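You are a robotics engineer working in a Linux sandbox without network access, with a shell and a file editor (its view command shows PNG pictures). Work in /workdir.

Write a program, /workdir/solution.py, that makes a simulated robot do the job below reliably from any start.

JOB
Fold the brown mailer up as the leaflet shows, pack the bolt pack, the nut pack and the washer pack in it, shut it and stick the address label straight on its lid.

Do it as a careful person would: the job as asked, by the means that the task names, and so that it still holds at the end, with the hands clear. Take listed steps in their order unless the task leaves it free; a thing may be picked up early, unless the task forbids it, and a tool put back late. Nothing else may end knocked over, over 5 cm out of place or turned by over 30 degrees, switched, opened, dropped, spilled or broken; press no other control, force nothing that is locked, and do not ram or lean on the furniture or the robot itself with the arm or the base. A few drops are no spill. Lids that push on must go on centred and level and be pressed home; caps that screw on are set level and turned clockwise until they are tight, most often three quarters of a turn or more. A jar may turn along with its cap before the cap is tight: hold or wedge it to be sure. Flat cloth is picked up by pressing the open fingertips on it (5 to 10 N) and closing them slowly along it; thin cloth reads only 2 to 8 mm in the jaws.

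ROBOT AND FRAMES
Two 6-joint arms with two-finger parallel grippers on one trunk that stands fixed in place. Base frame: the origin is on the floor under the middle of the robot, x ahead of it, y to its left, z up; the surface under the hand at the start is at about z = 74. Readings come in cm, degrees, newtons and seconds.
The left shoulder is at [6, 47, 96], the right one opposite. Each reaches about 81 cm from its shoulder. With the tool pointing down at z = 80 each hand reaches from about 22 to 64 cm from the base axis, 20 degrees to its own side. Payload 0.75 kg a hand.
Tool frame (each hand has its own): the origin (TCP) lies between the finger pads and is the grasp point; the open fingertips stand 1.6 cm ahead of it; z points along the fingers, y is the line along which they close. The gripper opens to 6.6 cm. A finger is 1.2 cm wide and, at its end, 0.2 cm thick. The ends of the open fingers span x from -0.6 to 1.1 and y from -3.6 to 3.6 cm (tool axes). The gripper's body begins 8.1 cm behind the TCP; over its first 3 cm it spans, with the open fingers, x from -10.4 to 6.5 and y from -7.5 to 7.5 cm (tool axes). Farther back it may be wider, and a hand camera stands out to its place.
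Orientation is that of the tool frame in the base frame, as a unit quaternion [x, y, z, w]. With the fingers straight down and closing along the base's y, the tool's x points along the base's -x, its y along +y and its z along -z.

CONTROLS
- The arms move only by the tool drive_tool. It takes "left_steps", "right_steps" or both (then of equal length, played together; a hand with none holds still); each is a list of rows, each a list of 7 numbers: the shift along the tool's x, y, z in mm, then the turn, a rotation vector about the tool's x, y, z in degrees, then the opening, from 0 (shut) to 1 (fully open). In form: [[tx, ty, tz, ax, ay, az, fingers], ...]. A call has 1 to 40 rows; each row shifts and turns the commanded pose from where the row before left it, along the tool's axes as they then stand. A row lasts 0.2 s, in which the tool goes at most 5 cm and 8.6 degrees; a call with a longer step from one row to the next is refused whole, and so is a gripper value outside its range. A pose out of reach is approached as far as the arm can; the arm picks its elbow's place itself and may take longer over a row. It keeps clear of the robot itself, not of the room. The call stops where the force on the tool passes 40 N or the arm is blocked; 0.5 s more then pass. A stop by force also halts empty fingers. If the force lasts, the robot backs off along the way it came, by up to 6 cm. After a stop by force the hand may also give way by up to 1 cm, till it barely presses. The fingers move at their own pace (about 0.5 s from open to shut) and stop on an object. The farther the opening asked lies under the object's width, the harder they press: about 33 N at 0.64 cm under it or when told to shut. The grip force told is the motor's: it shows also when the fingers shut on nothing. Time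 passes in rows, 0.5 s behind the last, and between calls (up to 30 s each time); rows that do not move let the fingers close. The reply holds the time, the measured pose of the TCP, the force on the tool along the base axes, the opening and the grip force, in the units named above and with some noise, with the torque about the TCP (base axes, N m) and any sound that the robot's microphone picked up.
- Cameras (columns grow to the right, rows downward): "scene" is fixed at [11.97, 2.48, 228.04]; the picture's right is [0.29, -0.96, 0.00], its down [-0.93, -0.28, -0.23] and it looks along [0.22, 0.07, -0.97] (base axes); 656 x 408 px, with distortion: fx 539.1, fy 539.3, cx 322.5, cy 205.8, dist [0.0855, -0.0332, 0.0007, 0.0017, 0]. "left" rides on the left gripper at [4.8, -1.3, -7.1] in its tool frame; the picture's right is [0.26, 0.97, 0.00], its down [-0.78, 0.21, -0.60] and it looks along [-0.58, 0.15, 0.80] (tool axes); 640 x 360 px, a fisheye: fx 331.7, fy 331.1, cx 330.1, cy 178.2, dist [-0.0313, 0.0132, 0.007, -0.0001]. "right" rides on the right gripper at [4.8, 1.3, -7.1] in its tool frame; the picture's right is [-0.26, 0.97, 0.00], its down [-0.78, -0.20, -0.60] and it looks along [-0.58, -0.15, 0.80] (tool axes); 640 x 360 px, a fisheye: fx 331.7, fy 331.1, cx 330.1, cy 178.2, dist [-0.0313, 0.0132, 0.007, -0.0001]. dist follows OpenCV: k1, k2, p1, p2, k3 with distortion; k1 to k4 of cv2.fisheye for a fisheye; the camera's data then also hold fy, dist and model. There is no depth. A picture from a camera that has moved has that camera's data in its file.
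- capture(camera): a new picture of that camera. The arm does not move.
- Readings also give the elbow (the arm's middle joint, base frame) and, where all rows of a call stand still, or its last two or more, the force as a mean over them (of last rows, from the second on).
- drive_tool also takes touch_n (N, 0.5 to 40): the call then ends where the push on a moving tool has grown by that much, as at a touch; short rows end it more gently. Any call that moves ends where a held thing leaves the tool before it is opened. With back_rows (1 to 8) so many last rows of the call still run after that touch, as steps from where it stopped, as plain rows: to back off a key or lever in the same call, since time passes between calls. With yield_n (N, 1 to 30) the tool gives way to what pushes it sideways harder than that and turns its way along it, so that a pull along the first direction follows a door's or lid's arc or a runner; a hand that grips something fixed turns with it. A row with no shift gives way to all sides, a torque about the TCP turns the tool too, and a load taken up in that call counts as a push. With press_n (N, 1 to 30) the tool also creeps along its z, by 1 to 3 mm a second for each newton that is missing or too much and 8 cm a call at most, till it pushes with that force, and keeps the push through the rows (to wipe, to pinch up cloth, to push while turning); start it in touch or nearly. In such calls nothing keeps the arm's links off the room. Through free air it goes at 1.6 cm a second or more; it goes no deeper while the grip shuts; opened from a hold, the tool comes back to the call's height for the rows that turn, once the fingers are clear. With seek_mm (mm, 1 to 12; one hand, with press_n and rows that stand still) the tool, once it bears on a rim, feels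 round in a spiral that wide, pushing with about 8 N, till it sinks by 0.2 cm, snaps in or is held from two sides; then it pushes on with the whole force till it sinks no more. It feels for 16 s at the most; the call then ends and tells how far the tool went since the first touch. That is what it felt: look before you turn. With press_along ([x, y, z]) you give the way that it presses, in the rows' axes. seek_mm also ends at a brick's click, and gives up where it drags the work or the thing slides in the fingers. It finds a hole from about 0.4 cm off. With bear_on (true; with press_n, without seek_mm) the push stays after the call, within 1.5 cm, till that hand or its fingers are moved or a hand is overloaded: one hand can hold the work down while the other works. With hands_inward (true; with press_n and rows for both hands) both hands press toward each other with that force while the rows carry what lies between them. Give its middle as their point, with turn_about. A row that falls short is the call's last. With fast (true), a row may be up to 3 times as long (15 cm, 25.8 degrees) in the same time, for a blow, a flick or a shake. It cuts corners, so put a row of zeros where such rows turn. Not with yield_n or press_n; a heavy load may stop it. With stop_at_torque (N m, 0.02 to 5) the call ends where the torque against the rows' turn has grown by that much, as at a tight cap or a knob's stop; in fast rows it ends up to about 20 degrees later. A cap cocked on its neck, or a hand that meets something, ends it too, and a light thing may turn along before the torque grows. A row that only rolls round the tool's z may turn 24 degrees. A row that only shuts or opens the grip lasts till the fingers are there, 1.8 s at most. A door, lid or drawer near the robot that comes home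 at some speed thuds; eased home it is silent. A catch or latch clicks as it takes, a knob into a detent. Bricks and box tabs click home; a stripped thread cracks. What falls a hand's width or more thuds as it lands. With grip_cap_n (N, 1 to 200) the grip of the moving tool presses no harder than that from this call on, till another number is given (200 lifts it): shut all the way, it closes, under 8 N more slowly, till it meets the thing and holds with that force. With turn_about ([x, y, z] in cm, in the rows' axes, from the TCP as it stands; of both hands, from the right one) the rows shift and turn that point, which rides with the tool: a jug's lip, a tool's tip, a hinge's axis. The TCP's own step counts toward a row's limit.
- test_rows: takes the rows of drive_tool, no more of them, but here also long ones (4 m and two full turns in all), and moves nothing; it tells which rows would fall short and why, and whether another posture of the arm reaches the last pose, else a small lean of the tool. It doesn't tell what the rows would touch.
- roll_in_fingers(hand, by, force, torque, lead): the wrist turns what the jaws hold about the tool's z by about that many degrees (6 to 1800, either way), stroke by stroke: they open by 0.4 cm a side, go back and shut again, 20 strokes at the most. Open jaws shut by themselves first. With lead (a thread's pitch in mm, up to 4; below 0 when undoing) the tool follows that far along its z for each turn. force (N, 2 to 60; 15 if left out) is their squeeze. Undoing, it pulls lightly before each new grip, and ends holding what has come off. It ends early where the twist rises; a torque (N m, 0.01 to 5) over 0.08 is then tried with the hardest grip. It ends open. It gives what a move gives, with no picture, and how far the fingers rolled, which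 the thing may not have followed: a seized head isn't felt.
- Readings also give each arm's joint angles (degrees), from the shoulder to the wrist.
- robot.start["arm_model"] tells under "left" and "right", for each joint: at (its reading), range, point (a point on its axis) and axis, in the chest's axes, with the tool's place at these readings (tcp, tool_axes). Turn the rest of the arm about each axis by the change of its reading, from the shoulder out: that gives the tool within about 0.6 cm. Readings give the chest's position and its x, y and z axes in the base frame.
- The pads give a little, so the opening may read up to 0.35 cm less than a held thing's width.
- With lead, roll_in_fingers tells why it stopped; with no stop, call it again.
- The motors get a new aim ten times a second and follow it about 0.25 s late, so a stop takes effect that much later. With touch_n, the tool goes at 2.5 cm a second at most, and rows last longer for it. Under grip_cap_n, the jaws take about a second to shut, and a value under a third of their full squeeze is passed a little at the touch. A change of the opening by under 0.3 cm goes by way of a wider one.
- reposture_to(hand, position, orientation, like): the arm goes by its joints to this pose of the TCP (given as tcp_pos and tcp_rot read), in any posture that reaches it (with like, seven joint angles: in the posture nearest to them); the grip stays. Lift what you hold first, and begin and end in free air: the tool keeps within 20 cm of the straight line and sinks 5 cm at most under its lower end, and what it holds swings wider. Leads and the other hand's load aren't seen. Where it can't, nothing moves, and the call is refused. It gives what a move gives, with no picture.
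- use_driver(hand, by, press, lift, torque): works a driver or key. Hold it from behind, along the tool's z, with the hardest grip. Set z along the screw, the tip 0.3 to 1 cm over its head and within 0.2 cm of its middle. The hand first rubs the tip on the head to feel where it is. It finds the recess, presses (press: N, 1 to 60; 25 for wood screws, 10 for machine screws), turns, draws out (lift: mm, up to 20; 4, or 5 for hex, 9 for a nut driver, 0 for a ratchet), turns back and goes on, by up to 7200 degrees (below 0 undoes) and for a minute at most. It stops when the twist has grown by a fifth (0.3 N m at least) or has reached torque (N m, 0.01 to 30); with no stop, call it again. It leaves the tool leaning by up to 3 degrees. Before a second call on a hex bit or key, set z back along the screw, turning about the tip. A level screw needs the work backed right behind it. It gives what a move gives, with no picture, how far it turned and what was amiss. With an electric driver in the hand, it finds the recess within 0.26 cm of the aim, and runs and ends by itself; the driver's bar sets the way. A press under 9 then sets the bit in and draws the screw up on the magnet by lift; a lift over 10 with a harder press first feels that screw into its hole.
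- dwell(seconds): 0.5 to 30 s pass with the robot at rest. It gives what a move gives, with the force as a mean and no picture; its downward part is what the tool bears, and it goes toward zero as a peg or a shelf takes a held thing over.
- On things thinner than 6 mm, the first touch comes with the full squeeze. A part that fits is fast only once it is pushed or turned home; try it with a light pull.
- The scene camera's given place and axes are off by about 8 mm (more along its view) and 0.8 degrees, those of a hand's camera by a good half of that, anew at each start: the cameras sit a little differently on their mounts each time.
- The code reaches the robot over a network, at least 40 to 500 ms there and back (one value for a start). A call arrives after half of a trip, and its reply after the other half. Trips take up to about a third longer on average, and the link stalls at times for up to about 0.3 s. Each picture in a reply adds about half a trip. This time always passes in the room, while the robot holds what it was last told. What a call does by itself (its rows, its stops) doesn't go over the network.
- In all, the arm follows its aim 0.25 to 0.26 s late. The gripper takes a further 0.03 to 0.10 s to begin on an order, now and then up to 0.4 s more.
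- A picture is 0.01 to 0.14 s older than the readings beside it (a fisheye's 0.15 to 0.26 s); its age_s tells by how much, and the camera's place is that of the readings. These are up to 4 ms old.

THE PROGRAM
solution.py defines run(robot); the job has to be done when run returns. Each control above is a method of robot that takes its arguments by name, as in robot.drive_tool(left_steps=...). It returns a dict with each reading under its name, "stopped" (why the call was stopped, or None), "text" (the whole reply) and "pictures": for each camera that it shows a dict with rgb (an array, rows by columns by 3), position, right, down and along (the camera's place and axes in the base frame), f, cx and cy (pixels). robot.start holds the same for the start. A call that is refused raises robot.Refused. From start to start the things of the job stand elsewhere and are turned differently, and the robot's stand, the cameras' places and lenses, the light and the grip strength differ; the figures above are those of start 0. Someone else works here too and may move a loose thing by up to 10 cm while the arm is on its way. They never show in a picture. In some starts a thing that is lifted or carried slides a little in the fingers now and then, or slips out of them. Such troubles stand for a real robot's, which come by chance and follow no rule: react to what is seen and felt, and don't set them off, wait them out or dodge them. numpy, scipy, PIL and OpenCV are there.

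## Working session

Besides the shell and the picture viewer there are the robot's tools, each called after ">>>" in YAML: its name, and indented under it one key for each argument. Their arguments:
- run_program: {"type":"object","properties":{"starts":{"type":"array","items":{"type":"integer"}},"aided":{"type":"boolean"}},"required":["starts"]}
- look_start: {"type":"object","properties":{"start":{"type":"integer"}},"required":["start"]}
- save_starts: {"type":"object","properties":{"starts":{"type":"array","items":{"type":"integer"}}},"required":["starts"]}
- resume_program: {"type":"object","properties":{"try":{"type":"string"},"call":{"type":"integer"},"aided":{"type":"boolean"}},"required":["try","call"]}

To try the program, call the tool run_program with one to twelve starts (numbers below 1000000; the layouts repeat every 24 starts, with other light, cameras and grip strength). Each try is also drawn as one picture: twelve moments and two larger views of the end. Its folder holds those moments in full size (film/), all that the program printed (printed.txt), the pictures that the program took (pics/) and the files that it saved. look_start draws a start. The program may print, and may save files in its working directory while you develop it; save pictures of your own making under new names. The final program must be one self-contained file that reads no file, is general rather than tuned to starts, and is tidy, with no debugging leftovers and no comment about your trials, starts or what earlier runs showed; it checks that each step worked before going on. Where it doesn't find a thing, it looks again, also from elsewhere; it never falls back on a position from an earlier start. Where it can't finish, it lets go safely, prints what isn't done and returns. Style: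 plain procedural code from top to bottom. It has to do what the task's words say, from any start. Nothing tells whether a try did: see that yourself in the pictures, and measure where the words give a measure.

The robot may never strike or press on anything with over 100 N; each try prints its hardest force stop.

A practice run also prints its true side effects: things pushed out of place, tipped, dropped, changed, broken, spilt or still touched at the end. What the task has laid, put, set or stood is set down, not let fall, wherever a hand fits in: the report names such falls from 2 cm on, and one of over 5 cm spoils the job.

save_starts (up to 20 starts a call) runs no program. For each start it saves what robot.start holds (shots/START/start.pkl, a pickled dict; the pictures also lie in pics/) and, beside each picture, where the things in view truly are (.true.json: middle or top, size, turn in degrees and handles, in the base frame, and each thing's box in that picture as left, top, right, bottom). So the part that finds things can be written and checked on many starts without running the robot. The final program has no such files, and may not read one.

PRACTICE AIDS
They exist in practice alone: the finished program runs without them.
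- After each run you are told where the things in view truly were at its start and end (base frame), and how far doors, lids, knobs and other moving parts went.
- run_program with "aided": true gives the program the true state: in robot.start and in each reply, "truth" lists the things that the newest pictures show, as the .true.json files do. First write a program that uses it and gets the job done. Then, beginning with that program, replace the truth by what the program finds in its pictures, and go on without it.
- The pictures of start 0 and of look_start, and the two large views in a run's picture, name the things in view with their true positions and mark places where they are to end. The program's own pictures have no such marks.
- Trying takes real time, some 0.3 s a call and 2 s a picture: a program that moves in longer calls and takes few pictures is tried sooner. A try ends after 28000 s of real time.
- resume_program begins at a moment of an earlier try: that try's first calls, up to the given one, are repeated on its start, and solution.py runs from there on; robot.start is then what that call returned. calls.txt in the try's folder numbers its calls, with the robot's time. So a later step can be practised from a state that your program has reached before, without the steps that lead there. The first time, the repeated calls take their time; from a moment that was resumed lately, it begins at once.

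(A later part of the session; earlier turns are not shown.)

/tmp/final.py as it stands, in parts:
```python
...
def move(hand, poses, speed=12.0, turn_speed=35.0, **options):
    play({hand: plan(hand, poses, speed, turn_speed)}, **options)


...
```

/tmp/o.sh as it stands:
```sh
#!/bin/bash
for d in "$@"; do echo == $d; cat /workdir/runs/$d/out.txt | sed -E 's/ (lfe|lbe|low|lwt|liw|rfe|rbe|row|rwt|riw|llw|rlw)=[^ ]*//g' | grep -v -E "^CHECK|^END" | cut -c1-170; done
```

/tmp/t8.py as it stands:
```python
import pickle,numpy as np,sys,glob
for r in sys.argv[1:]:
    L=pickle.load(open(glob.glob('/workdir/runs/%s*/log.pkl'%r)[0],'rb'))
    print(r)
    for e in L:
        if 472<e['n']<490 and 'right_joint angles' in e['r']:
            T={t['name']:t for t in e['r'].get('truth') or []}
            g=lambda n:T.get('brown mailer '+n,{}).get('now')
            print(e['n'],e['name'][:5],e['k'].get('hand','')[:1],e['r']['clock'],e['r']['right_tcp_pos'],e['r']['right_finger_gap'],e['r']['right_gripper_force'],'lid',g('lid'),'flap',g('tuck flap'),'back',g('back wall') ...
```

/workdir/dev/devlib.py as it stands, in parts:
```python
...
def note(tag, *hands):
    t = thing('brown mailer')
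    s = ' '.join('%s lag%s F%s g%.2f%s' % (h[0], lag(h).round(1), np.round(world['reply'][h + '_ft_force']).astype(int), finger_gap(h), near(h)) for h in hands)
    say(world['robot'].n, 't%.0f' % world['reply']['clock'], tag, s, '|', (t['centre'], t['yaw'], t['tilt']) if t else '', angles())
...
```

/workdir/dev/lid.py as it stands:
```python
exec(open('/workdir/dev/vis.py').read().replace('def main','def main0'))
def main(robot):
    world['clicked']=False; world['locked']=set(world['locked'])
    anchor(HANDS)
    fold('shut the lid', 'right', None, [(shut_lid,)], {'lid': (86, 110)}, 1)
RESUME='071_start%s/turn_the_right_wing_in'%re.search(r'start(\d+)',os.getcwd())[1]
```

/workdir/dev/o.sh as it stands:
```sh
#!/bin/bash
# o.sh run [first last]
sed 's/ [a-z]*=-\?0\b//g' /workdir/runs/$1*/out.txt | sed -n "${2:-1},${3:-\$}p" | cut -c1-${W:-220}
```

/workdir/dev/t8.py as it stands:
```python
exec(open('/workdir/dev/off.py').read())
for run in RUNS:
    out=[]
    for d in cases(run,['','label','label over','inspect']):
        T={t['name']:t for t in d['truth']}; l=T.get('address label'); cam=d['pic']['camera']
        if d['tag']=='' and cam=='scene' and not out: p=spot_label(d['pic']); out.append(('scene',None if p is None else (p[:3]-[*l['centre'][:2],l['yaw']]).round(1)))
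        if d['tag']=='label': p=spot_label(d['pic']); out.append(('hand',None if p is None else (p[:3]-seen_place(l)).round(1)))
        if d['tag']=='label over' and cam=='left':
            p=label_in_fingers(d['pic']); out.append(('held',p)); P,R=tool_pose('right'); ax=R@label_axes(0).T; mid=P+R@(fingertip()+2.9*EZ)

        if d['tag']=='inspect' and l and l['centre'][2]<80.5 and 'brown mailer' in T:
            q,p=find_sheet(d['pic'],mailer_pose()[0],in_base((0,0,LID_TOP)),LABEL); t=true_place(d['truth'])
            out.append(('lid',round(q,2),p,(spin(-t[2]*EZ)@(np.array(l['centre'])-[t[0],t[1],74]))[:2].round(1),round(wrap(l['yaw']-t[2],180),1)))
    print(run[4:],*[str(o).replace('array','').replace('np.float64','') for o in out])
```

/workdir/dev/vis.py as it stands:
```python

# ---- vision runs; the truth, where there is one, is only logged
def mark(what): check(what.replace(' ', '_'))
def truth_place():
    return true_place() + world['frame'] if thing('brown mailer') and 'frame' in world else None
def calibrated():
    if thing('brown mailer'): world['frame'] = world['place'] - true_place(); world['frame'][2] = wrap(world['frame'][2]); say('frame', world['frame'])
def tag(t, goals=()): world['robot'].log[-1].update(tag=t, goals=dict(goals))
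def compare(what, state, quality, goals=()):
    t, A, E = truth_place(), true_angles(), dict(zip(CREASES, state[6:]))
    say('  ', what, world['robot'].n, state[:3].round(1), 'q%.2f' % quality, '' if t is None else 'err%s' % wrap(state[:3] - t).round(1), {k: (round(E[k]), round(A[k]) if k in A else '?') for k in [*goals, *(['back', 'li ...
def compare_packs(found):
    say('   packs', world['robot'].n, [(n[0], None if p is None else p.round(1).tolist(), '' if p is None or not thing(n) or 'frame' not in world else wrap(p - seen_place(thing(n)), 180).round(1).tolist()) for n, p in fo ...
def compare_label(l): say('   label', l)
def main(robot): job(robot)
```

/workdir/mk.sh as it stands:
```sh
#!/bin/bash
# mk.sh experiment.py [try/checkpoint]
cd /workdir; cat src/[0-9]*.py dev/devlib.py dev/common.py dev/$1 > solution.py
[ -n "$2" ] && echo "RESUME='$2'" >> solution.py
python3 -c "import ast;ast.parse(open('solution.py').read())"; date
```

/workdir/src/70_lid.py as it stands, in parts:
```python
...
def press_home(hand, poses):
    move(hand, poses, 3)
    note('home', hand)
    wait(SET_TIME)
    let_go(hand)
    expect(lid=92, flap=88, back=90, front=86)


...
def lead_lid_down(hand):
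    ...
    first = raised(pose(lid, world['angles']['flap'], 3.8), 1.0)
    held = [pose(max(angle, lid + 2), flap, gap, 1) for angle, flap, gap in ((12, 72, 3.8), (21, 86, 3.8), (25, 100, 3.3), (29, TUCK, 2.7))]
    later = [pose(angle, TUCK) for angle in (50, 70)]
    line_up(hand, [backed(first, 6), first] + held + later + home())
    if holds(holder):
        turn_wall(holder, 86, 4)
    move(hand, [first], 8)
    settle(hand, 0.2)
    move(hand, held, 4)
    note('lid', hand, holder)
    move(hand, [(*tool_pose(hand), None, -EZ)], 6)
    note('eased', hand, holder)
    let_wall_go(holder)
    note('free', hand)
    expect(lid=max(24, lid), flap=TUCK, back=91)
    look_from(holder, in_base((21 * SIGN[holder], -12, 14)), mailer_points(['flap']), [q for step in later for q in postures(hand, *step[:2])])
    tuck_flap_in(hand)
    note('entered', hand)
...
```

```bash
cd /workdir; python3 - <<'E'
s=open('src/70_lid.py').read()
s=s.replace("    move(hand, held, 4)\n","    move(hand, held, 4, grip_cap_n=7)\n")
s=s.replace("    move(hand, poses, 3)\n    note('home', hand)","    move(hand, poses, 3, grip_cap_n=200)\n    note('home', hand)")
open('src/70_lid.py','w').write(s)
E
./mk.sh lid.py
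```

```text
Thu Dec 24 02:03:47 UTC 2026
```

>>> resume_program:
  try: "071_start107"
  call: 465
  aided: true

```text
start 107: the program ran to its end; ended at 939 s after 39 calls; force stops 0; side effects: none; picture: runs/080_start107/film.png
truly, at the start (base frame, cm): brown mailer middle [30.1, 2.2, 74.1], turned -82.0 degrees; bolt pack middle [46.0, 26.0, 75.0], turned 56.0 degrees; brown mailer inside top [30.5, 2.3, 74.3], turned -82.0 degrees; nut pack middle [60.7, 34.5, 74.9], turned 49.0 degrees; washer pack middle [49.6, 16.9, 74.9], turned -40.0 degrees; address label middle [43.7, -35.5, 81.5], turned -99.0 degrees; brown mailer right back ear middle [39.0, -7.1, 74.1], turned to 0.0 degrees (shut 90.0, open 0.0); brown mailer right outer wall middle [31.7, -8.8, 74.1], turned to -0.0 degrees (shut 90.0, open 0.0); brown mailer right wall top middle [32.1, -11.6, 74.1], turned to -0.0 degrees (shut 90.0, open 0.0); brown mailer back wall middle [37.7, 3.3, 74.1], turned to -0.0 degrees (shut 90.0, open 0.0); brown mailer right inner wall middle [32.5, -14.3, 74.1], turned to 0.0 degrees (shut 90.0, open 0.0); brown mailer right lid wing middle [46.5, -4.7, 74.1], turned to 0.0 degrees (shut 90.0, open 0.0); brown mailer right front ear middle [24.1, -9.2, 74.1], turned to -0.0 degrees (shut 90.0, open 0.0); brown mailer lid middle [45.1, 4.4, 74.1], turned to -0.0 degrees (shut 90.0, open 0.0); brown mailer front wall middle [22.5, 1.1, 74.1], turned to 0.0 degrees (shut 90.0, open 0.0); brown mailer left back ear middle [36.0, 13.7, 74.1], turned to 0.0 degrees (shut 90.0, open 0.0)
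truly, at the end (base frame, cm): washer pack middle [44.4, 5.0, 77.2], turned 179.0 degrees; address label middle [43.7, -35.5, 81.5], turned -99.0 degrees; brown mailer left wall top middle [44.0, 10.3, 79.2], turned to 84.1 degrees (shut 90.0, open 0.0); brown mailer left front ear middle [40.8, 10.2, 76.7], turned to 89.4 degrees (shut 90.0, open 0.0); brown mailer left outer wall middle [44.0, 10.6, 76.7], turned to 89.4 degrees (shut 90.0, open 0.0); brown mailer left inner wall middle [44.0, 9.9, 76.8], turned to 95.0 degrees (shut 90.0, open 0.0); brown mailer left lid wing middle [44.1, 9.3, 77.1], turned to 95.7 degrees (shut 90.0, open 0.0); brown mailer right wall top middle [44.1, -6.3, 79.1], turned to 94.3 degrees (shut 90.0, open 0.0); brown mailer right front ear middle [41.0, -6.3, 76.7], turned to 89.4 degrees (shut 90.0, open 0.0); brown mailer right lid wing middle [44.2, -5.2, 77.1], turned to 96.6 degrees (shut 90.0, open 0.0); brown mailer right outer wall middle [44.1, -6.6, 76.7], turned to 89.4 degrees (shut 90.0, open 0.0); brown mailer front wall middle [38.7, 2.0, 76.6], turned to 85.1 degrees (shut 90.0, open 0.0); brown mailer tuck flap middle [39.2, 1.9, 76.5], turned to 87.3 degrees (shut 90.0, open 0.0); brown mailer lid middle [44.1, 2.0, 78.9], turned to 92.0 degrees (shut 90.0, open 0.0); brown mailer back wall middle [49.2, 2.0, 76.7], turned to 90.7 degrees (shut 90.0, open 0.0); leaflet middle [69.3, -14.0, 87.3], turned -95.0 degrees
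truly, parts that move: brown mailer right back ear turns from 90 (shut) to 0 (open) degrees: 0 at the start, 0 to 0 on the way, 0 at the end; brown mailer right outer wall turns from 90 (shut) to 0 (open) degrees: -0 at the start, -0 to 89.5 on the way, 89.4 at the end; brown mailer right wall top turns from 90 (shut) to 0 (open) degrees: -0 at the start, -0 to 94.3 on the way, 94.3 at the end; brown mailer back wall turns from 90 (shut) to 0 (open) degrees: -0 at the start, -0 to 91.6 on the way, 90.7 at the end; brown mailer right inner wall turns from 90 (shut) to 0 (open) degrees: 0 at the start, 0 to 84.9 on the way, 84.9 at the end; brown mailer right lid wing turns from 90 (shut) to 0 (open) degrees: 0 at the start, 0 to 96.7 on the way, 96.6 at the end; brown mailer right front ear turns from 90 (shut) to 0 (open) degrees: -0 at the start, -0 to 89.4 on the way, 89.4 at the end; brown mailer lid turns from 90 (shut) to 0 (open) degrees: -0 at the start, -0.8 to 92 on the way, 92 at the end
```

```bash
cd /workdir; /tmp/o.sh $(ls runs|tail -1) | grep -E "lid 4|inspect|DONE"; python3 /tmp/t8.py 080
```

```text
   lid 486 [ 42.8   1.5 -90. ] q0.92 err[ 0.1 -0.2 -0.2] {'flap': (114, 117), 'back': (91, 92), 'lid': (21, 21)}
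   lid 489 [ 42.6   1.4 -90.5] q0.92 err[ 0.  -0.2 -0.6] {'flap': (118, 122), 'back': (91, 92), 'lid': (48, 48)}
   lid 494 [ 43.6   1.6 -90.1] q0.87 err[ 0.  -0.2 -0.3] {'flap': (118, 97), 'back': (91, '?'), 'lid': (78, 78)}
   inspect 504 [ 43.7   1.9 -90.3] q0.99 err[ 0.1  0.1 -0.6] {'lid': (88, '?'), 'back': (91, '?')}
504 t938 DONE shut the lid  | ([44.0, 2.0, 74.1], -90.0, 0) fw=85
080
473 drive  892.3 [44.73, 0.01, 88.87] 3.03 1.1 lid 25.9 flap 110.2 back None [43.4, 2.0, 74.1] 0
474 repos l 893.5 [44.92, -0.04, 89.06] 3.0 0.9 lid 24.2 flap 111.5 back None [43.3, 1.9, 74.2] 0
475 repos l 894.8 [44.92, -0.08, 89.12] 3.0 0.9 lid 23.1 flap 111.7 back None [43.3, 1.9, 74.2] 0
476 repos l 896.1 [45.02, -0.11, 89.19] 2.74 1.6 lid 22.5 flap 115.6 back None [43.2, 1.8, 74.2] 0
477 repos l 897.1 [45.02, -0.11, 89.21] 2.74 1.7 lid 22.4 flap 115.0 back None [43.2, 1.9, 74.1] 0
478 repos r 898.0 [44.86, -0.06, 88.77] 2.77 3.1 lid 24.7 flap 119.8 back None [43.2, 1.9, 74.1] 0
479 drive  899.0 [45.03, -0.03, 88.95] 2.74 2.1 lid 23.1 flap 119.9 back None [43.2, 1.9, 74.1] 0
480 drive  901.7 [45.1, -0.03, 89.08] 2.74 2.0 lid 22.1 flap 118.4 back 91.5 [43.2, 1.9, 74.1] 0
481 drive  903.0 [45.12, -0.03, 89.12] 2.74 2.1 lid 21.9 flap 118.1 back 91.5 [43.2, 1.9, 74.1] 0
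482 repos l 904.3 [45.14, -0.04, 89.16] 2.74 2.3 lid 21.6 flap 117.7 back 91.5 [43.2, 1.9, 74.1] 0
483 dwell  905.7 [45.16, -0.04, 89.19] 2.74 2.2 lid 21.3 flap 117.4 back 91.5 [43.2, 1.9, 74.1] 0
485 dwell  907.3 [45.18, -0.05, 89.23] 2.74 2.2 lid 21.0 flap 117.0 back 91.5 [43.2, 1.9, 74.1] 0
487 drive  911.2 [40.94, 0.92, 85.46] 2.89 4.6 lid 48.1 flap 122.1 back 91.6 [43.0, 1.8, 74.1] 0
488 dwell  912.5 [40.91, 0.91, 85.43] 2.89 4.0 lid 48.4 flap 122.1 back 91.6 [43.0, 1.8, 74.1] 0
```

```bash
cd /workdir; sed -i 's/472<e\[.n.\]<490/472<e["n"]<497/' /tmp/t8.py; python3 /tmp/t8.py 080 | tail -7;  /tmp/o.sh $(ls runs|tail -1) | tail -14; python3 - <<'E'
import pickle,numpy as np
L=pickle.load(open('/workdir/runs/080_start107/log.pkl','rb'))
for e in L:
    if 489<e['n']<494: print(e['n'],e['r']['text'][:400].replace('\n',' | '))
E
```

```text
488 dwell  912.5 [40.91, 0.91, 85.43] 2.89 4.0 lid 48.4 flap 122.1 back 91.6 [43.0, 1.8, 74.1] 0
490 drive  915.9 [38.86, 0.54, 80.94] 3.03 2.3 lid 76.8 flap 105.5 back None [43.6, 2.0, 74.1] 0
491 repos l 916.9 [38.76, 0.57, 80.93] 2.52 0.7 lid 79.0 flap 96.4 back None [44.0, 2.0, 74.1] 0
492 repos r 917.8 [38.78, 0.59, 80.9] 2.77 0.2 lid 78.4 flap 96.6 back None [44.0, 2.0, 74.1] 0
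493 dwell  919.2 [38.78, 0.58, 80.88] 2.77 0.2 lid 78.5 flap 96.6 back None [44.0, 2.0, 74.1] 0
495 drive  923.0 [38.7, 0.72, 80.8] 5.81 0.1 lid 91.3 flap 88.1 back None [44.0, 2.0, 74.1] 0
496 dwell  927.7 [38.76, 0.75, 80.8] 5.81 0.1 lid 92.0 flap 87.3 back None [44.0, 2.0, 74.1] 0
   >> 476 ['stopped (right hand): the held thing left the tool; the commanded pose is now the measured one']
478 t898 lid r lag[0.5 0.1 0.8] F[ 1 -1  8] g2.77 l lag[-0.1 -0.1  0. ] F[0 0 0] g0.22 | ([43.2, 1.9, 74.1], -90.0, 0) fw=85 l=25 tf=120
479 t899 eased r lag[0.2 0.  0.2] F[-3 -3 -1] g2.74 l lag[-0.2 -0.1  0. ] F[0 0 1] g0.22 | ([43.2, 1.9, 74.1], -90.0, 0) fw=85 l=23 tf=120
480 t902 free r lag[0.3 0.  0.3] F[-1 -2 -2] g2.74 | ([43.2, 1.9, 74.1], -90.0, 0) fw=85 bw=92 l=22 tf=118
   lid 486 [ 42.8   1.5 -90. ] q0.92 err[ 0.1 -0.2 -0.2] {'flap': (114, 117), 'back': (91, 92), 'lid': (21, 21)}
487 t911 swung r lag[ 0.4 -0.   0. ] F[7 8 0] g2.89 | ([43.0, 1.8, 74.1], -90.0, 0) fw=85 bw=92 l=48 tf=122
   lid 489 [ 42.6   1.4 -90.5] q0.92 err[ 0.  -0.2 -0.6] {'flap': (118, 122), 'back': (91, 92), 'lid': (48, 48)}
   >> 490 ['stopped in row 6 (right hand): the held thing left the tool; the commanded pose is now the measured one']
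492 t918 swung r lag[-0.3  0.3 -0.3] F[0 1 4] g2.77 | ([44.0, 2.0, 74.1], -90.0, 0) fw=85 l=78 tf=97
   lid 494 [ 43.6   1.6 -90.1] q0.87 err[ 0.  -0.2 -0.3] {'flap': (118, 97), 'back': (91, '?'), 'lid': (78, 78)}
494 t919 entered r lag[-0.3  0.3 -0.3] F[1 0 4] g2.77 | ([44.0, 2.0, 74.1], -90.0, 0) fw=85 l=78 tf=97
495 t923 home r lag[ 0.1 -0.1 -0. ] F[-2 -4 19] g5.81 | ([44.0, 2.0, 74.1], -90.0, 0) fw=85 l=91 tf=88
   inspect 504 [ 43.7   1.9 -90.3] q0.99 err[ 0.1  0.1 -0.6] {'lid': (88, '?'), 'back': (91, '?')}
504 t938 DONE shut the lid  | ([44.0, 2.0, 74.1], -90.0, 0) fw=85
490 clock: 915.9 | left_tcp_pos: [33.62, 15.16, 85.73] | left_tcp_rot: [0.401, 0.805, -0.379, 0.218] | left_ft_force: [2.5, -0.7, -1.0] | left_moment: [-0.07, 0.05, -0.12] | left_finger_gap: 6.51 | left_gripper_force: 0.0 | left_joint angles: [31.2, 17.0, 0.0, 129.0, -88.0, -40.5, 78.9] | left_elbow: [18.42, 39.51, 122.9] | right_tcp_pos: [38.86, 0.54, 80.94] | right_tcp_rot: [0.681, -0.638, 0.107, -0.343] | right_ft_force
491 clock: 916.9 | left_tcp_pos: [33.67, 15.07, 85.85] | left_tcp_rot: [0.398, 0.805, -0.382, 0.218] | left_ft_force: [3.6, -4.0, -1.9] | left_moment: [0.17, -0.01, 0.08] | left_finger_gap: 6.51 | left_gripper_force: 0.0 | left_joint angles: [31.2, 17.0, 0.0, 129.0, -87.5, -40.6, 78.9] | left_elbow: [18.42, 39.51, 122.9] | right_tcp_pos: [38.76, 0.57, 80.93] | right_tcp_rot: [0.683, -0.637, 0.107, -0.342] | right_ft_force:
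492 clock: 917.8 | left_tcp_pos: [33.65, 15.08, 85.86] | left_tcp_rot: [0.398, 0.805, -0.382, 0.218] | left_ft_force: [3.9, -3.7, -2.2] | left_moment: [0.15, -0.03, 0.07] | left_finger_gap: 6.51 | left_gripper_force: 0.1 | left_joint angles: [31.2, 17.0, 0.0, 129.0, -87.5, -40.7, 78.9] | left_elbow: [18.4, 39.48, 122.99] | right_tcp_pos: [38.78, 0.59, 80.9] | right_tcp_rot: [0.683, -0.637, 0.106, -0.342] | right_ft_force: 
493 clock: 919.2 | left_tcp_pos: [33.65, 15.09, 85.86] | left_tcp_rot: [0.398, 0.805, -0.382, 0.219] | left_ft_force: [3.3, -3.2, -1.7] | left_mean force: [3.57, -3.17, -1.85] | left_moment: [0.14, 0.01, 0.08] | left_finger_gap: 6.51 | left_gripper_force: 0.2 | left_joint angles: [31.1, 17.0, 0.0, 129.0, -87.5, -40.7, 78.9] | left_elbow: [18.4, 39.48, 122.99] | right_tcp_pos: [38.78, 0.58, 80.88] | right_tcp_rot: [0.683, -
```

```bash
cd /workdir; ls; ls runs | tail -5; wc -l src/*.py; cat src/70_lid.py
```

```text
data
dev
mk.sh
pics
runs
shots
solution.py
src
src_064
src_070
start0
v
076_start107
077_start107
078_start107
079_start107
080_start107
    96 src/00_head.py
   240 src/10_arm.py
    82 src/20_cam.py
   203 src/30_blank.py
   120 src/40_model.py
   198 src/45_track.py
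    62 src/47_sheets.py
   184 src/50_travel.py
    91 src/52_inspect.py
   160 src/55_blank.py
   313 src/60_fold.py
   198 src/65_packs.py
   185 src/70_lid.py
   166 src/75_label.py
   268 src/90_job.py
  2566 total


# ---------------------------------------------------------------- shutting the lid

TUCK = 117                      # the flap's angle as it enters: with much less it misses the tray, with much more it no longer holds the lid


def lid_point(X, forward, up):
    """A point given from the lid's crease: toward the inside and along the lid."""
    return on_panel('lid', (X, 10.15 + up, CARD / 2 + forward))


def lid_axes(angle):
    return spin((angle + world['angles']['lid'] + world['angles']['back'] - 90) * EX)


def roll_flap(hand):
    """Take the flap from the side and turn it about its crease."""
    def pose(angle, gap=0.0, force=0.0):
        where = lid_point(4.8 * SIGN[hand], 3.05 * sind(angle), 10 + 3.05 * cosd(angle))
        return at(lid_axes(angle) @ pointing(hand, 0, 0, 0), fingertip(), where, gap, force * unit((lid_point(0, 0, 0) - where) * [0, 1, 1]))

    first = world['angles']['flap']
    arc = [pose(angle, force=np.interp(angle, [0, 20], [0, 4])) for angle in np.r_[first:112:15, 112]]
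    approach(hand, [backed(pose(first, 5.0), 7), pose(first, 5.0)] + arc)
    move(hand, [pose(first, 5.0)], 8)
    settle(hand, 0.2)
    move(hand, [pose(first)] * 4 + arc, 5)
    note('flap', hand, OTHER[hand])
    wait(SET_TIME)
    move(hand, [pose(angle) for angle in np.r_[112:60:-13, 60]] + [pose(60, 1.5)] * 3 + [backed(pose(60, 1.5), 6)], 9)
    expect(flap=63, back=86)


def turn_wing(hand):
    """Take a wing from the side and turn it past square."""
    name = hand + ' wing'

    def pose(angle, gap=0.0):
        where = lid_point(SIGN[hand] * (7.47 + 2.3 * cosd(angle)), 2.3 * sind(angle), 5.4)
        return at(lid_axes(0) @ pointing(hand, angle, 20, 180), fingertip(), where, gap)

    first = world['angles'][name]
    arc = [pose(angle) for angle in np.r_[first:110:12, 110]]
    approach(hand, [raised(backed(pose(first, 4.5), 1), 7), pose(first, 4.5)] + arc)
    move(hand, [pose(first, 4.5)], 8)
    settle(hand, 0.2)
    move(hand, arc[:1] * 4 + arc, 5, 25)
    note('turned', hand, OTHER[hand])
    wait(SET_TIME)
    move(hand, [pose(angle) for angle in np.arange(110, 60, -12)] + [pose(62, 1.6)] * 3 + [backed(pose(62, 1.6), 6)], 8)
    expect(**{name: 62}, back=86)


def pinch_wing(hand):
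    """The front finger pushes the wing on round; the rear one backs the lid."""
    R = lid_axes(0) @ pointing(hand, 0, 26, 180)

    def pose(angle, clear=0.0):
        X = 7.47 + 2.9 * cosd(angle) + (0.4 + clear) * sind(angle)
        forward = 2.9 * sind(angle) - (0.3 + clear) * cosd(angle)
        gap = forward + np.interp(angle, [118, 135], [1.5, 0.2])
        return at(R, fingertip(-gap / 2 * np.sign(R[1, 1])), lid_point(X * SIGN[hand], forward, 5.2), gap, (-SIGN[hand] * 1.5 * (angle > 80), 0, 0))

    start = shifted(pose(70), 2.5 * SIGN[hand] * EX)
    arc = [pose(angle) for angle in (70, 85, 100, 115, 128, 140, 152, 163, 172)]
    approach(hand, [raised(backed(start, 3), 2), start] + arc)
    move(hand, [start], 8)
    settle(hand, 0.2)
    move(hand, arc, 4)
    wait(SET_TIME)
    note('wing', hand)
    clear = shifted((*arc[-3][:2], FULL_GAP, NO_PUSH), -1.3 * EY)
    move(hand, [clear, clear, backed(clear, 9)], 8)
    expect(**{hand + ' wing': 96}, back=86)


def on_lid(hand, lid, lean, gap, force=0.0):
    """The pose in which the rear fingertip lies on the lid when that is at this angle."""
    R = spin(lean * EX) @ pointing(hand, 0, 70, 180)
    where = on_panel('lid', (0.5 * SIGN[hand], 17.85, -0.15), lid=lid, back=92)
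    return at(R, fingertip(gap / 2 * np.sign(R[1, 1])), where, gap, -force * EZ)


def press_home(hand, poses):
    move(hand, poses, 3, grip_cap_n=200)
    note('home', hand)
    wait(SET_TIME)
    let_go(hand)
    expect(lid=92, flap=88, back=90, front=86)


def across_flap(hand, lid):
    """Tool axes for jaws that hold the flap and the lid between them; lower down they stand steeper, so that the wrist stays bent."""
    return spin(max(-3, lid - 33) * EX) @ pointing(hand, 0, np.interp(lid, [29, 48], [45, 70]), 180)


def watch_lid(hand):
    """The angles of the lid and the flap, as this hand's camera shows them."""
    state, quality = track([look(hand)], ['lid', 'flap'], search=False)
    tag('lid', {'lid': 0, 'flap': 0})
    compare('lid', state, quality, ['flap'])
    if quality > 0.6:
        note_state(state)
    return world['angles']['lid'], world['angles']['flap']


def swing_lid(hand, goal):
    """Turn the lid in the fingers about its hinge."""
    lid, hinge, corner = world['angles']['lid'], lid_point(0, 0, 0), lowest_tip(tool_pose(hand)[1], 0.0)
    lever = where_is(hand, corner) - hinge
    move(hand, [at(across_flap(hand, angle), corner, hinge + spin((angle - lid) * EX) @ lever, None, -3 * EZ)
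                for angle in np.linspace(lid, goal, 7)[1:]], 4, 30)
    note('swung', hand)
    expect(lid=goal)


def tuck_flap_in(hand):
    """Lead the lid down till its flap is in the tray. The flap can be squeezed in farther only while the lid is nearly upright."""
    for _ in range(7):
        lid, flap = watch_lid(OTHER[hand])
        gap = arms[hand]['opening'] * FULL_GAP - np.clip(0.045 * (TUCK + 2 - flap), 0.4, 0.7)
        if lid < 40 and flap < TUCK - 7 and gap > 1.4:
            move(hand, [here(hand, gap, -4 * EZ)] * 3)
            note('squeezed', hand)
            expect(flap=TUCK)
        elif lid < 40:
            swing_lid(hand, 51)
        elif flap < TUCK - 15 and gap > 1.4:
            swing_lid(hand, 22)
        else:
            break
    swing_lid(hand, 73)
    if watch_lid(OTHER[hand])[1] < 85:
        move(hand, [here(hand, 5.0)] * 2 + [raised(here(hand, 5.0), 11)], 5)
        expect(lid=28, flap=62)
        raise Setback('the flap missed the tray')


def lead_lid_down(hand):
    """With one fingertip on the flap and the other behind the lid, squeeze the flap in and lead the lid down; then press it home."""
    holder, lid = OTHER[hand], world['angles']['lid']

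    def pose(lid, flap, gap=2.7, force=0.0):
        """The front fingertip is on the flap."""
        R = across_flap(hand, lid)
        where = on_panel('flap', (0.5 * SIGN[hand], 22.6, -0.05), lid=lid, flap=flap, back=np.interp(lid, [0, 15], [86, 92]))
        return at(R, fingertip(-gap / 2 * np.sign(R[1, 1])), where, gap, -force * EZ)

    def home():
        return [on_lid(hand, *step) for step in ((74, 14, 3.8, 3), (77, 8, 5.8, 4), (84, 7, 5.8, 6), (90, 7, 5.8, 9), (91, 7, 5.8, 11))]

    first = raised(pose(lid, world['angles']['flap'], 3.8), 1.0)
    held = [pose(max(angle, lid + 2), flap, gap, 1) for angle, flap, gap in ((12, 72, 3.8), (21, 86, 3.8), (25, 100, 3.3), (29, TUCK, 2.7))]
    later = [pose(angle, TUCK) for angle in (50, 70)]
    line_up(hand, [backed(first, 6), first] + held + later + home())
    if holds(holder):
        turn_wall(holder, 86, 4)
    move(hand, [first], 8)
    settle(hand, 0.2)
    move(hand, held, 4, grip_cap_n=7)
    note('lid', hand, holder)
    move(hand, [(*tool_pose(hand), None, -EZ)], 6)
    note('eased', hand, holder)
    let_wall_go(holder)
    note('free', hand)
    expect(lid=max(24, lid), flap=TUCK, back=91)
    look_from(holder, in_base((21 * SIGN[holder], -12, 14)), mailer_points(['flap']), [q for step in later for q in postures(hand, *step[:2])])
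    tuck_flap_in(hand)
    note('entered', hand)
    press_home(hand, home())


def shut_lid(hand):
    """Shut the lid; if its flap is in the tray already, it only needs pressing."""
    lid = world['angles']['lid']
    if lid < 32:
        hold(OTHER[hand], 'high')
    if lid < 58:
        return lead_lid_down(hand)
    poses = [on_lid(hand, angle, 7, 5.8, np.interp(angle, [70, 91], [2, 12])) for angle in np.linspace(min(lid, 88), 91, 5)]
    line_up(hand, [raised(poses[0], 5)] + poses)
    move(hand, [raised(poses[0], 1.2)], 6)
    settle(hand, 0.2)
    press_home(hand, poses)
```

```bash
cd /workdir; cat src/90_job.py; cat dev/final.py; cat mk.sh
```

```text
# ---------------------------------------------------------------- the job, step by step

def draw_back(hand, gap):
    """Take the fingers away from what they are near, by whichever way works."""
    if room(hand, joints(hand), gap)[0] < 3:
        for away in (raised(backed(here(hand, gap), 4), 3), raised(here(hand, gap), 5), backed(here(hand, gap), 4)):
            with suppress(Setback):
                return move(hand, [here(hand, gap), here(hand, gap), away], 6, grip_cap_n=200)


def put_back(hand):
    """Lay what the hand carries down where it was taken."""
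    above, down = arms[hand]['way_back']
    approach(hand, [above, down])
    arms[hand]['way_back'] = None
    move(hand, [down], 4)
    free = raised(down, 0, min(FULL_GAP, finger_gap(hand) + 1.5))
    move(hand, [free] * 4 + [backed(free, 3), raised(backed(free, 3), 4)], 7)


def withdraw():
    """After a setback: a hand keeps a wall or the label and puts a pack back; otherwise it opens a little and draws back."""
    if finger_gap('left') < 1.2:
        arms['left']['way_back'] = None
    for hand in HANDS:
        if not holds(hand):
            arms[hand]['held'] = None
            draw_back(hand, 0.0 if arms[hand]['way_back'] else min(FULL_GAP, finger_gap(hand) + 1.2))
    if arms['left']['way_back']:
        with suppress(Setback):
            put_back('left')


def retire(hand):
    """Take an arm out of the way."""
    for _ in range(3):
        try:
            return go_home(hand)
        except Setback:
            withdraw()


def succeeded(what, check):
    """What the check finds; if it cannot tell, it is made again with the empty hands out of the way."""
    for _ in range(2):
        try:
            return check()
        except Setback as setback:
            print('check after "%s": %s' % (what, setback))
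            say('SETBACK in check', what, setback)
            withdraw()
            for hand in HANDS:
                if not holds(hand) and not arms[hand]['way_back']:
                    retire(hand)
    return False


def repeat(what, step, check, tries=3):
    """Do a step until the check, which looks at the outcome, finds it done."""
    spare = 4
    while tries:
        try:
            step()
        except Moved:
            if spare:
                spare -= 1
                continue
        except Setback as setback:
            print('%s: %s' % (what, setback))
            say('SETBACK', what, setback)
            withdraw()
        tries -= 1
        if succeeded(what, check):
            note('DONE ' + what)
            mark(what)
            return
        say('NOT DONE', what)
    raise GiveUp('could not ' + what)


def slide_mailer(hand):
    """Slide the mailer to its work place by the standing wall that this hand holds."""
    turn_wall(hand, 89)
    carry(hand, world['bench'])
    turn_wall(hand, 89, 10)


def fold(what, hand, grip, steps, goals, tries=3):
    """Have the other hand hold the mailer by this grip, if one is named, and do the steps till the creases are within their goals."""
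    def step():
        if grip:
            hold(OTHER[hand], grip)
            if strayed(world['place'], world['bench']) > 2.5:
                slide_mailer(OTHER[hand])
                inspect(hand)
        for action, *details in steps:
            action(hand, *details)

    def check():
        inspect(OTHER[hand] if holds(hand) else hand, goals)
        return within(goals, world['angles'])

    repeat(what, step, check, tries)


def survey():
    """Find the blank, calibrate the arms and their cameras on it, and find the other things."""
    for hand in HANDS:
        go_home(hand)
    scene = look('scene')
    foot, label = leaflet_foot([scene]), spot_label(scene)
    if foot:
        mark_leaflet(foot)
    if label is not None:
        mark_label(label)
    world['place'] = find_blank(scene)
    pictures = []
    for hand in HANDS:
        views = [look(hand) for q in calibration_views(hand, in_base((0, 4, 0))) if swing_to(hand, q, FULL_GAP)]
        pictures += views or [look(hand)]
        go_home(hand)
    world['place'], shares = calibrate(pictures, world['place'])
    say('shares', shares, [picture['camera'][0] for picture in pictures], [arms[hand]['offsets'] for hand in HANDS])
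    world['calibrated'] = all(sum(share > 0.75 for share, picture in zip(shares, pictures) if picture['camera'] == hand) >= 3 for hand in HANDS)
    world['table edge'] = min(29.0, outline_at(world['place'])[:, 0].min())
    calibrated()
    foot = leaflet_foot(pictures, foot) or foot
    say('leaflet', foot)
    if foot is None:
        raise Setback('the leaflet was not found')
    mark_leaflet(foot)
    find_label()
    go_home('right')
    find_packs(PACKS)


def clear_table():
    """Lay the packs aside and slide the blank to its place."""
    def parked(name):
        find_packs([name])
        return world['packs'][name][1] > 34

    for name in sorted(PACKS, key=lambda name: -world['packs'][name][1]):
        if world['packs'][name][1] < 39:
            repeat('lay the %s aside' % name, lambda: park_pack(name), lambda: parked(name), 4)

    def in_place():
        try:
            inspect('left')
        except Setback:
            for hand in HANDS:
                retire(hand)
            world['place'] = find_blank(look('scene'))
            inspect('left')
        miss = world['place'] - first_place()
        return np.hypot(*miss[:2]) < 1.0 and abs(wrap(miss[2])) < 3.5

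    say('first place', first_place())
    repeat('slide the blank to its place', lambda: slide_blank(first_place()), in_place, 10)
    retire('left')


def raise_front(hand):
    if world['angles']['front'] < 55:
        grip_low_front(hand)
    else:
        hold(hand, 'front')
    seat_wall(hand)
    overfold(hand)


def raise_back(hand):
    if world['angles']['back'] < 35:
        if not holds(OTHER[hand]):
            hold(OTHER[hand], 'front')
        grip_back_wall(hand)
    else:
        hold(hand, 'back')
    seat_wall(hand)
    world['bench'] = tray_place('right')
    carry(hand, world['bench'])
    overfold(hand)
    turn_wall(hand, 89, 10)


def bring(hand, grip, place):
    """Make this the mailer's work place and take it there."""
    def step():
        hold(hand, grip)
        slide_mailer(hand)

    def check():
        inspect(OTHER[hand])
        return strayed(world['place'], place) < 2.5

    world['bench'] = place
    repeat('move the mailer', step, check)


def fold_tray():
    fold('lift the front wall', 'right', None, [(pinch_front_up, 42)], {'front': (22, 180)}, 4)
    fold('raise the front wall', 'right', None, [(raise_front,)], {'front': (62, 110)})
    fold('raise the back wall', 'left', None, [(raise_back,)], {'back': (62, 110)})
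    fold('square the front wall', 'right', 'back', [(flatten_front,)], {'front': (80, 105)})
    for hand, grip in (('right', 'back'), ('left', 'front')):
        if hand == 'left':
            bring('right', grip, tray_place(hand))
        for wall in ('back', 'front'):
            ear = '%s %s ear' % (hand, wall)
            fold('turn the %s in' % ear, hand, grip, [(fold_ear, wall, 145 if wall == 'back' else 142)], {ear: (72, 115)})
        square = [(flatten_front, 93)] if grip == 'back' else []
        fold('raise the %s wall' % hand, hand, grip, square + [(raise_side,)], {hand + ' outer': (38, 95)})
        fold('roll the %s wall in' % hand, hand, grip, [(roll_side,)], {hand + ' outer': (70, 105), hand + ' top': (70, 120), hand + ' inner': (70, 120)})
        world['locked'].add(hand)


def pack_mailer():
    def step(name):
        post_watcher('right', (27, -6, 27))
        if strayed(world['place'], lid_place()) > 3.0:
            bring('right', 'high', lid_place())
            post_watcher('right', (27, -6, 27))
        put_in_mailer(name)

    bring('right', 'front', lid_place())
    for name in PACKS:
        repeat('pack the ' + name, lambda: step(name), lambda: is_packed(name), 5)
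    retire('left')


def shut_mailer():
    fold('bend the flap', 'left', 'high', [(roll_flap,)], {'flap': (50, 100)})
    for hand in HANDS:
        fold('bend the %s wing' % hand, hand, 'high', [(turn_wing,)], {hand + ' wing': (48, 120)})
        fold('turn the %s wing in' % hand, hand, 'high', [(pinch_wing,)], {hand + ' wing': (88, 120)})
    fold('shut the lid', 'right', None, [(shut_lid,)], {'lid': (86, 110)}, 4)


def label_mailer():
    repeat('take the label', fetch_label, label_is_held)
    repeat('stick the label straight on the lid', stick_label, label_is_on, 2)


def find_things():
    world.update(angles=dict.fromkeys(CREASES, 0.0), seen=dict.fromkeys(CREASES, 0.0), calibrated=False)
    repeat('find the things', survey, lambda: world['calibrated'], 4)


def job(robot):
    stages = [('find the things', find_things), ('clear the table', clear_table), ('fold the tray', fold_tray), ('pack the packs', pack_mailer),
              ('shut the mailer', shut_mailer), ('stick the label on', label_mailer)]
    set_up_arms(robot)
    try:
        while stages:
            stages[0][1]()
            stages.pop(0)
        print('The mailer is folded, packed, shut and labelled.')
    except Exception as trouble:
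        print('Stopped (%s). Not done: %s.' % (trouble, ', '.join(what for what, _ in stages)))
        say('FAILED', repr(trouble), '' if isinstance(trouble, GiveUp) else traceback.format_exc())
    for hand in HANDS:
        with suppress(Setback, robot.Refused):
            if arms[hand]['way_back']:
                put_back(hand)
        with suppress(Setback, robot.Refused):
            retire(hand)
# build the final single file from src
import ast, glob, re, sys
DEBUG = {'note', 'say', 'mark', 'tag', 'compare', 'compare_packs', 'compare_label', 'calibrated'}
text = '\n\n\n'.join(open(f).read().strip('\n') for f in sorted(glob.glob('/workdir/src/[0-9]*.py'))) + '\n'
drop = set()
for node in ast.walk(ast.parse(text)):
    if isinstance(node, ast.Expr) and isinstance(node.value, ast.Call) and getattr(node.value.func, 'id', '') in DEBUG:
        drop |= set(range(node.lineno, node.end_lineno + 1))
text = '\n'.join(l for k, l in enumerate(text.split('\n'), 1) if k not in drop).replace('def job(robot)', 'def run(robot)')
text = re.sub(r'\n{4,}', '\n\n\n', text)
tree = ast.parse(text)
names = [n.id for n in ast.walk(tree) if isinstance(n, ast.Name) and isinstance(n.ctx, ast.Load)]
import builtins
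stored = {n.id for n in ast.walk(tree) if isinstance(n, ast.Name) and isinstance(n.ctx, ast.Store)} | {n.name for n in ast.walk(tree) if isinstance(n, (ast.FunctionDef, ast.ClassDef, ast.ExceptHandler))} \
    | {a.arg for n in ast.walk(tree) if isinstance(n, ast.arguments) for a in n.args + [x for x in (n.vararg, n.kwarg) if x]} \
    | {(a.asname or a.name) for n in ast.walk(tree) if isinstance(n, (ast.Import, ast.ImportFrom)) for a in n.names}
print('undefined', {n for n in names if n not in stored and not hasattr(builtins, n)})
print('unused', {n for n in stored if n and n not in names} - {'run', '_'})
for f in ast.walk(tree):
    if isinstance(f, ast.FunctionDef):
        load = {n.id for n in ast.walk(f) if isinstance(n, ast.Name) and isinstance(n.ctx, ast.Load)}
        st = {n.id for n in ast.walk(f) if isinstance(n, ast.Name) and isinstance(n.ctx, ast.Store)} | {a.arg for a in f.args.args}
        if st - load - {'_'}: print('unused in', f.name, st - load - {'_'})
defs = [n.name for n in tree.body if isinstance(n, ast.FunctionDef)]
print('twice', {d for d in defs if defs.count(d) > 1}, 'lines', text.count('\n'), 'longest', max(map(len, text.split('\n'))), 'over 140:', sum(len(l) > 140 for l in text.split('\n')))
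open(sys.argv[1] if len(sys.argv) > 1 else '/workdir/solution.py', 'w').write(text)
#!/bin/bash
# mk.sh experiment.py [try/checkpoint]
cd /workdir; cat src/[0-9]*.py dev/devlib.py dev/common.py dev/$1 > solution.py
[ -n "$2" ] && echo "RESUME='$2'" >> solution.py
python3 -c "import ast;ast.parse(open('solution.py').read())"; date
```

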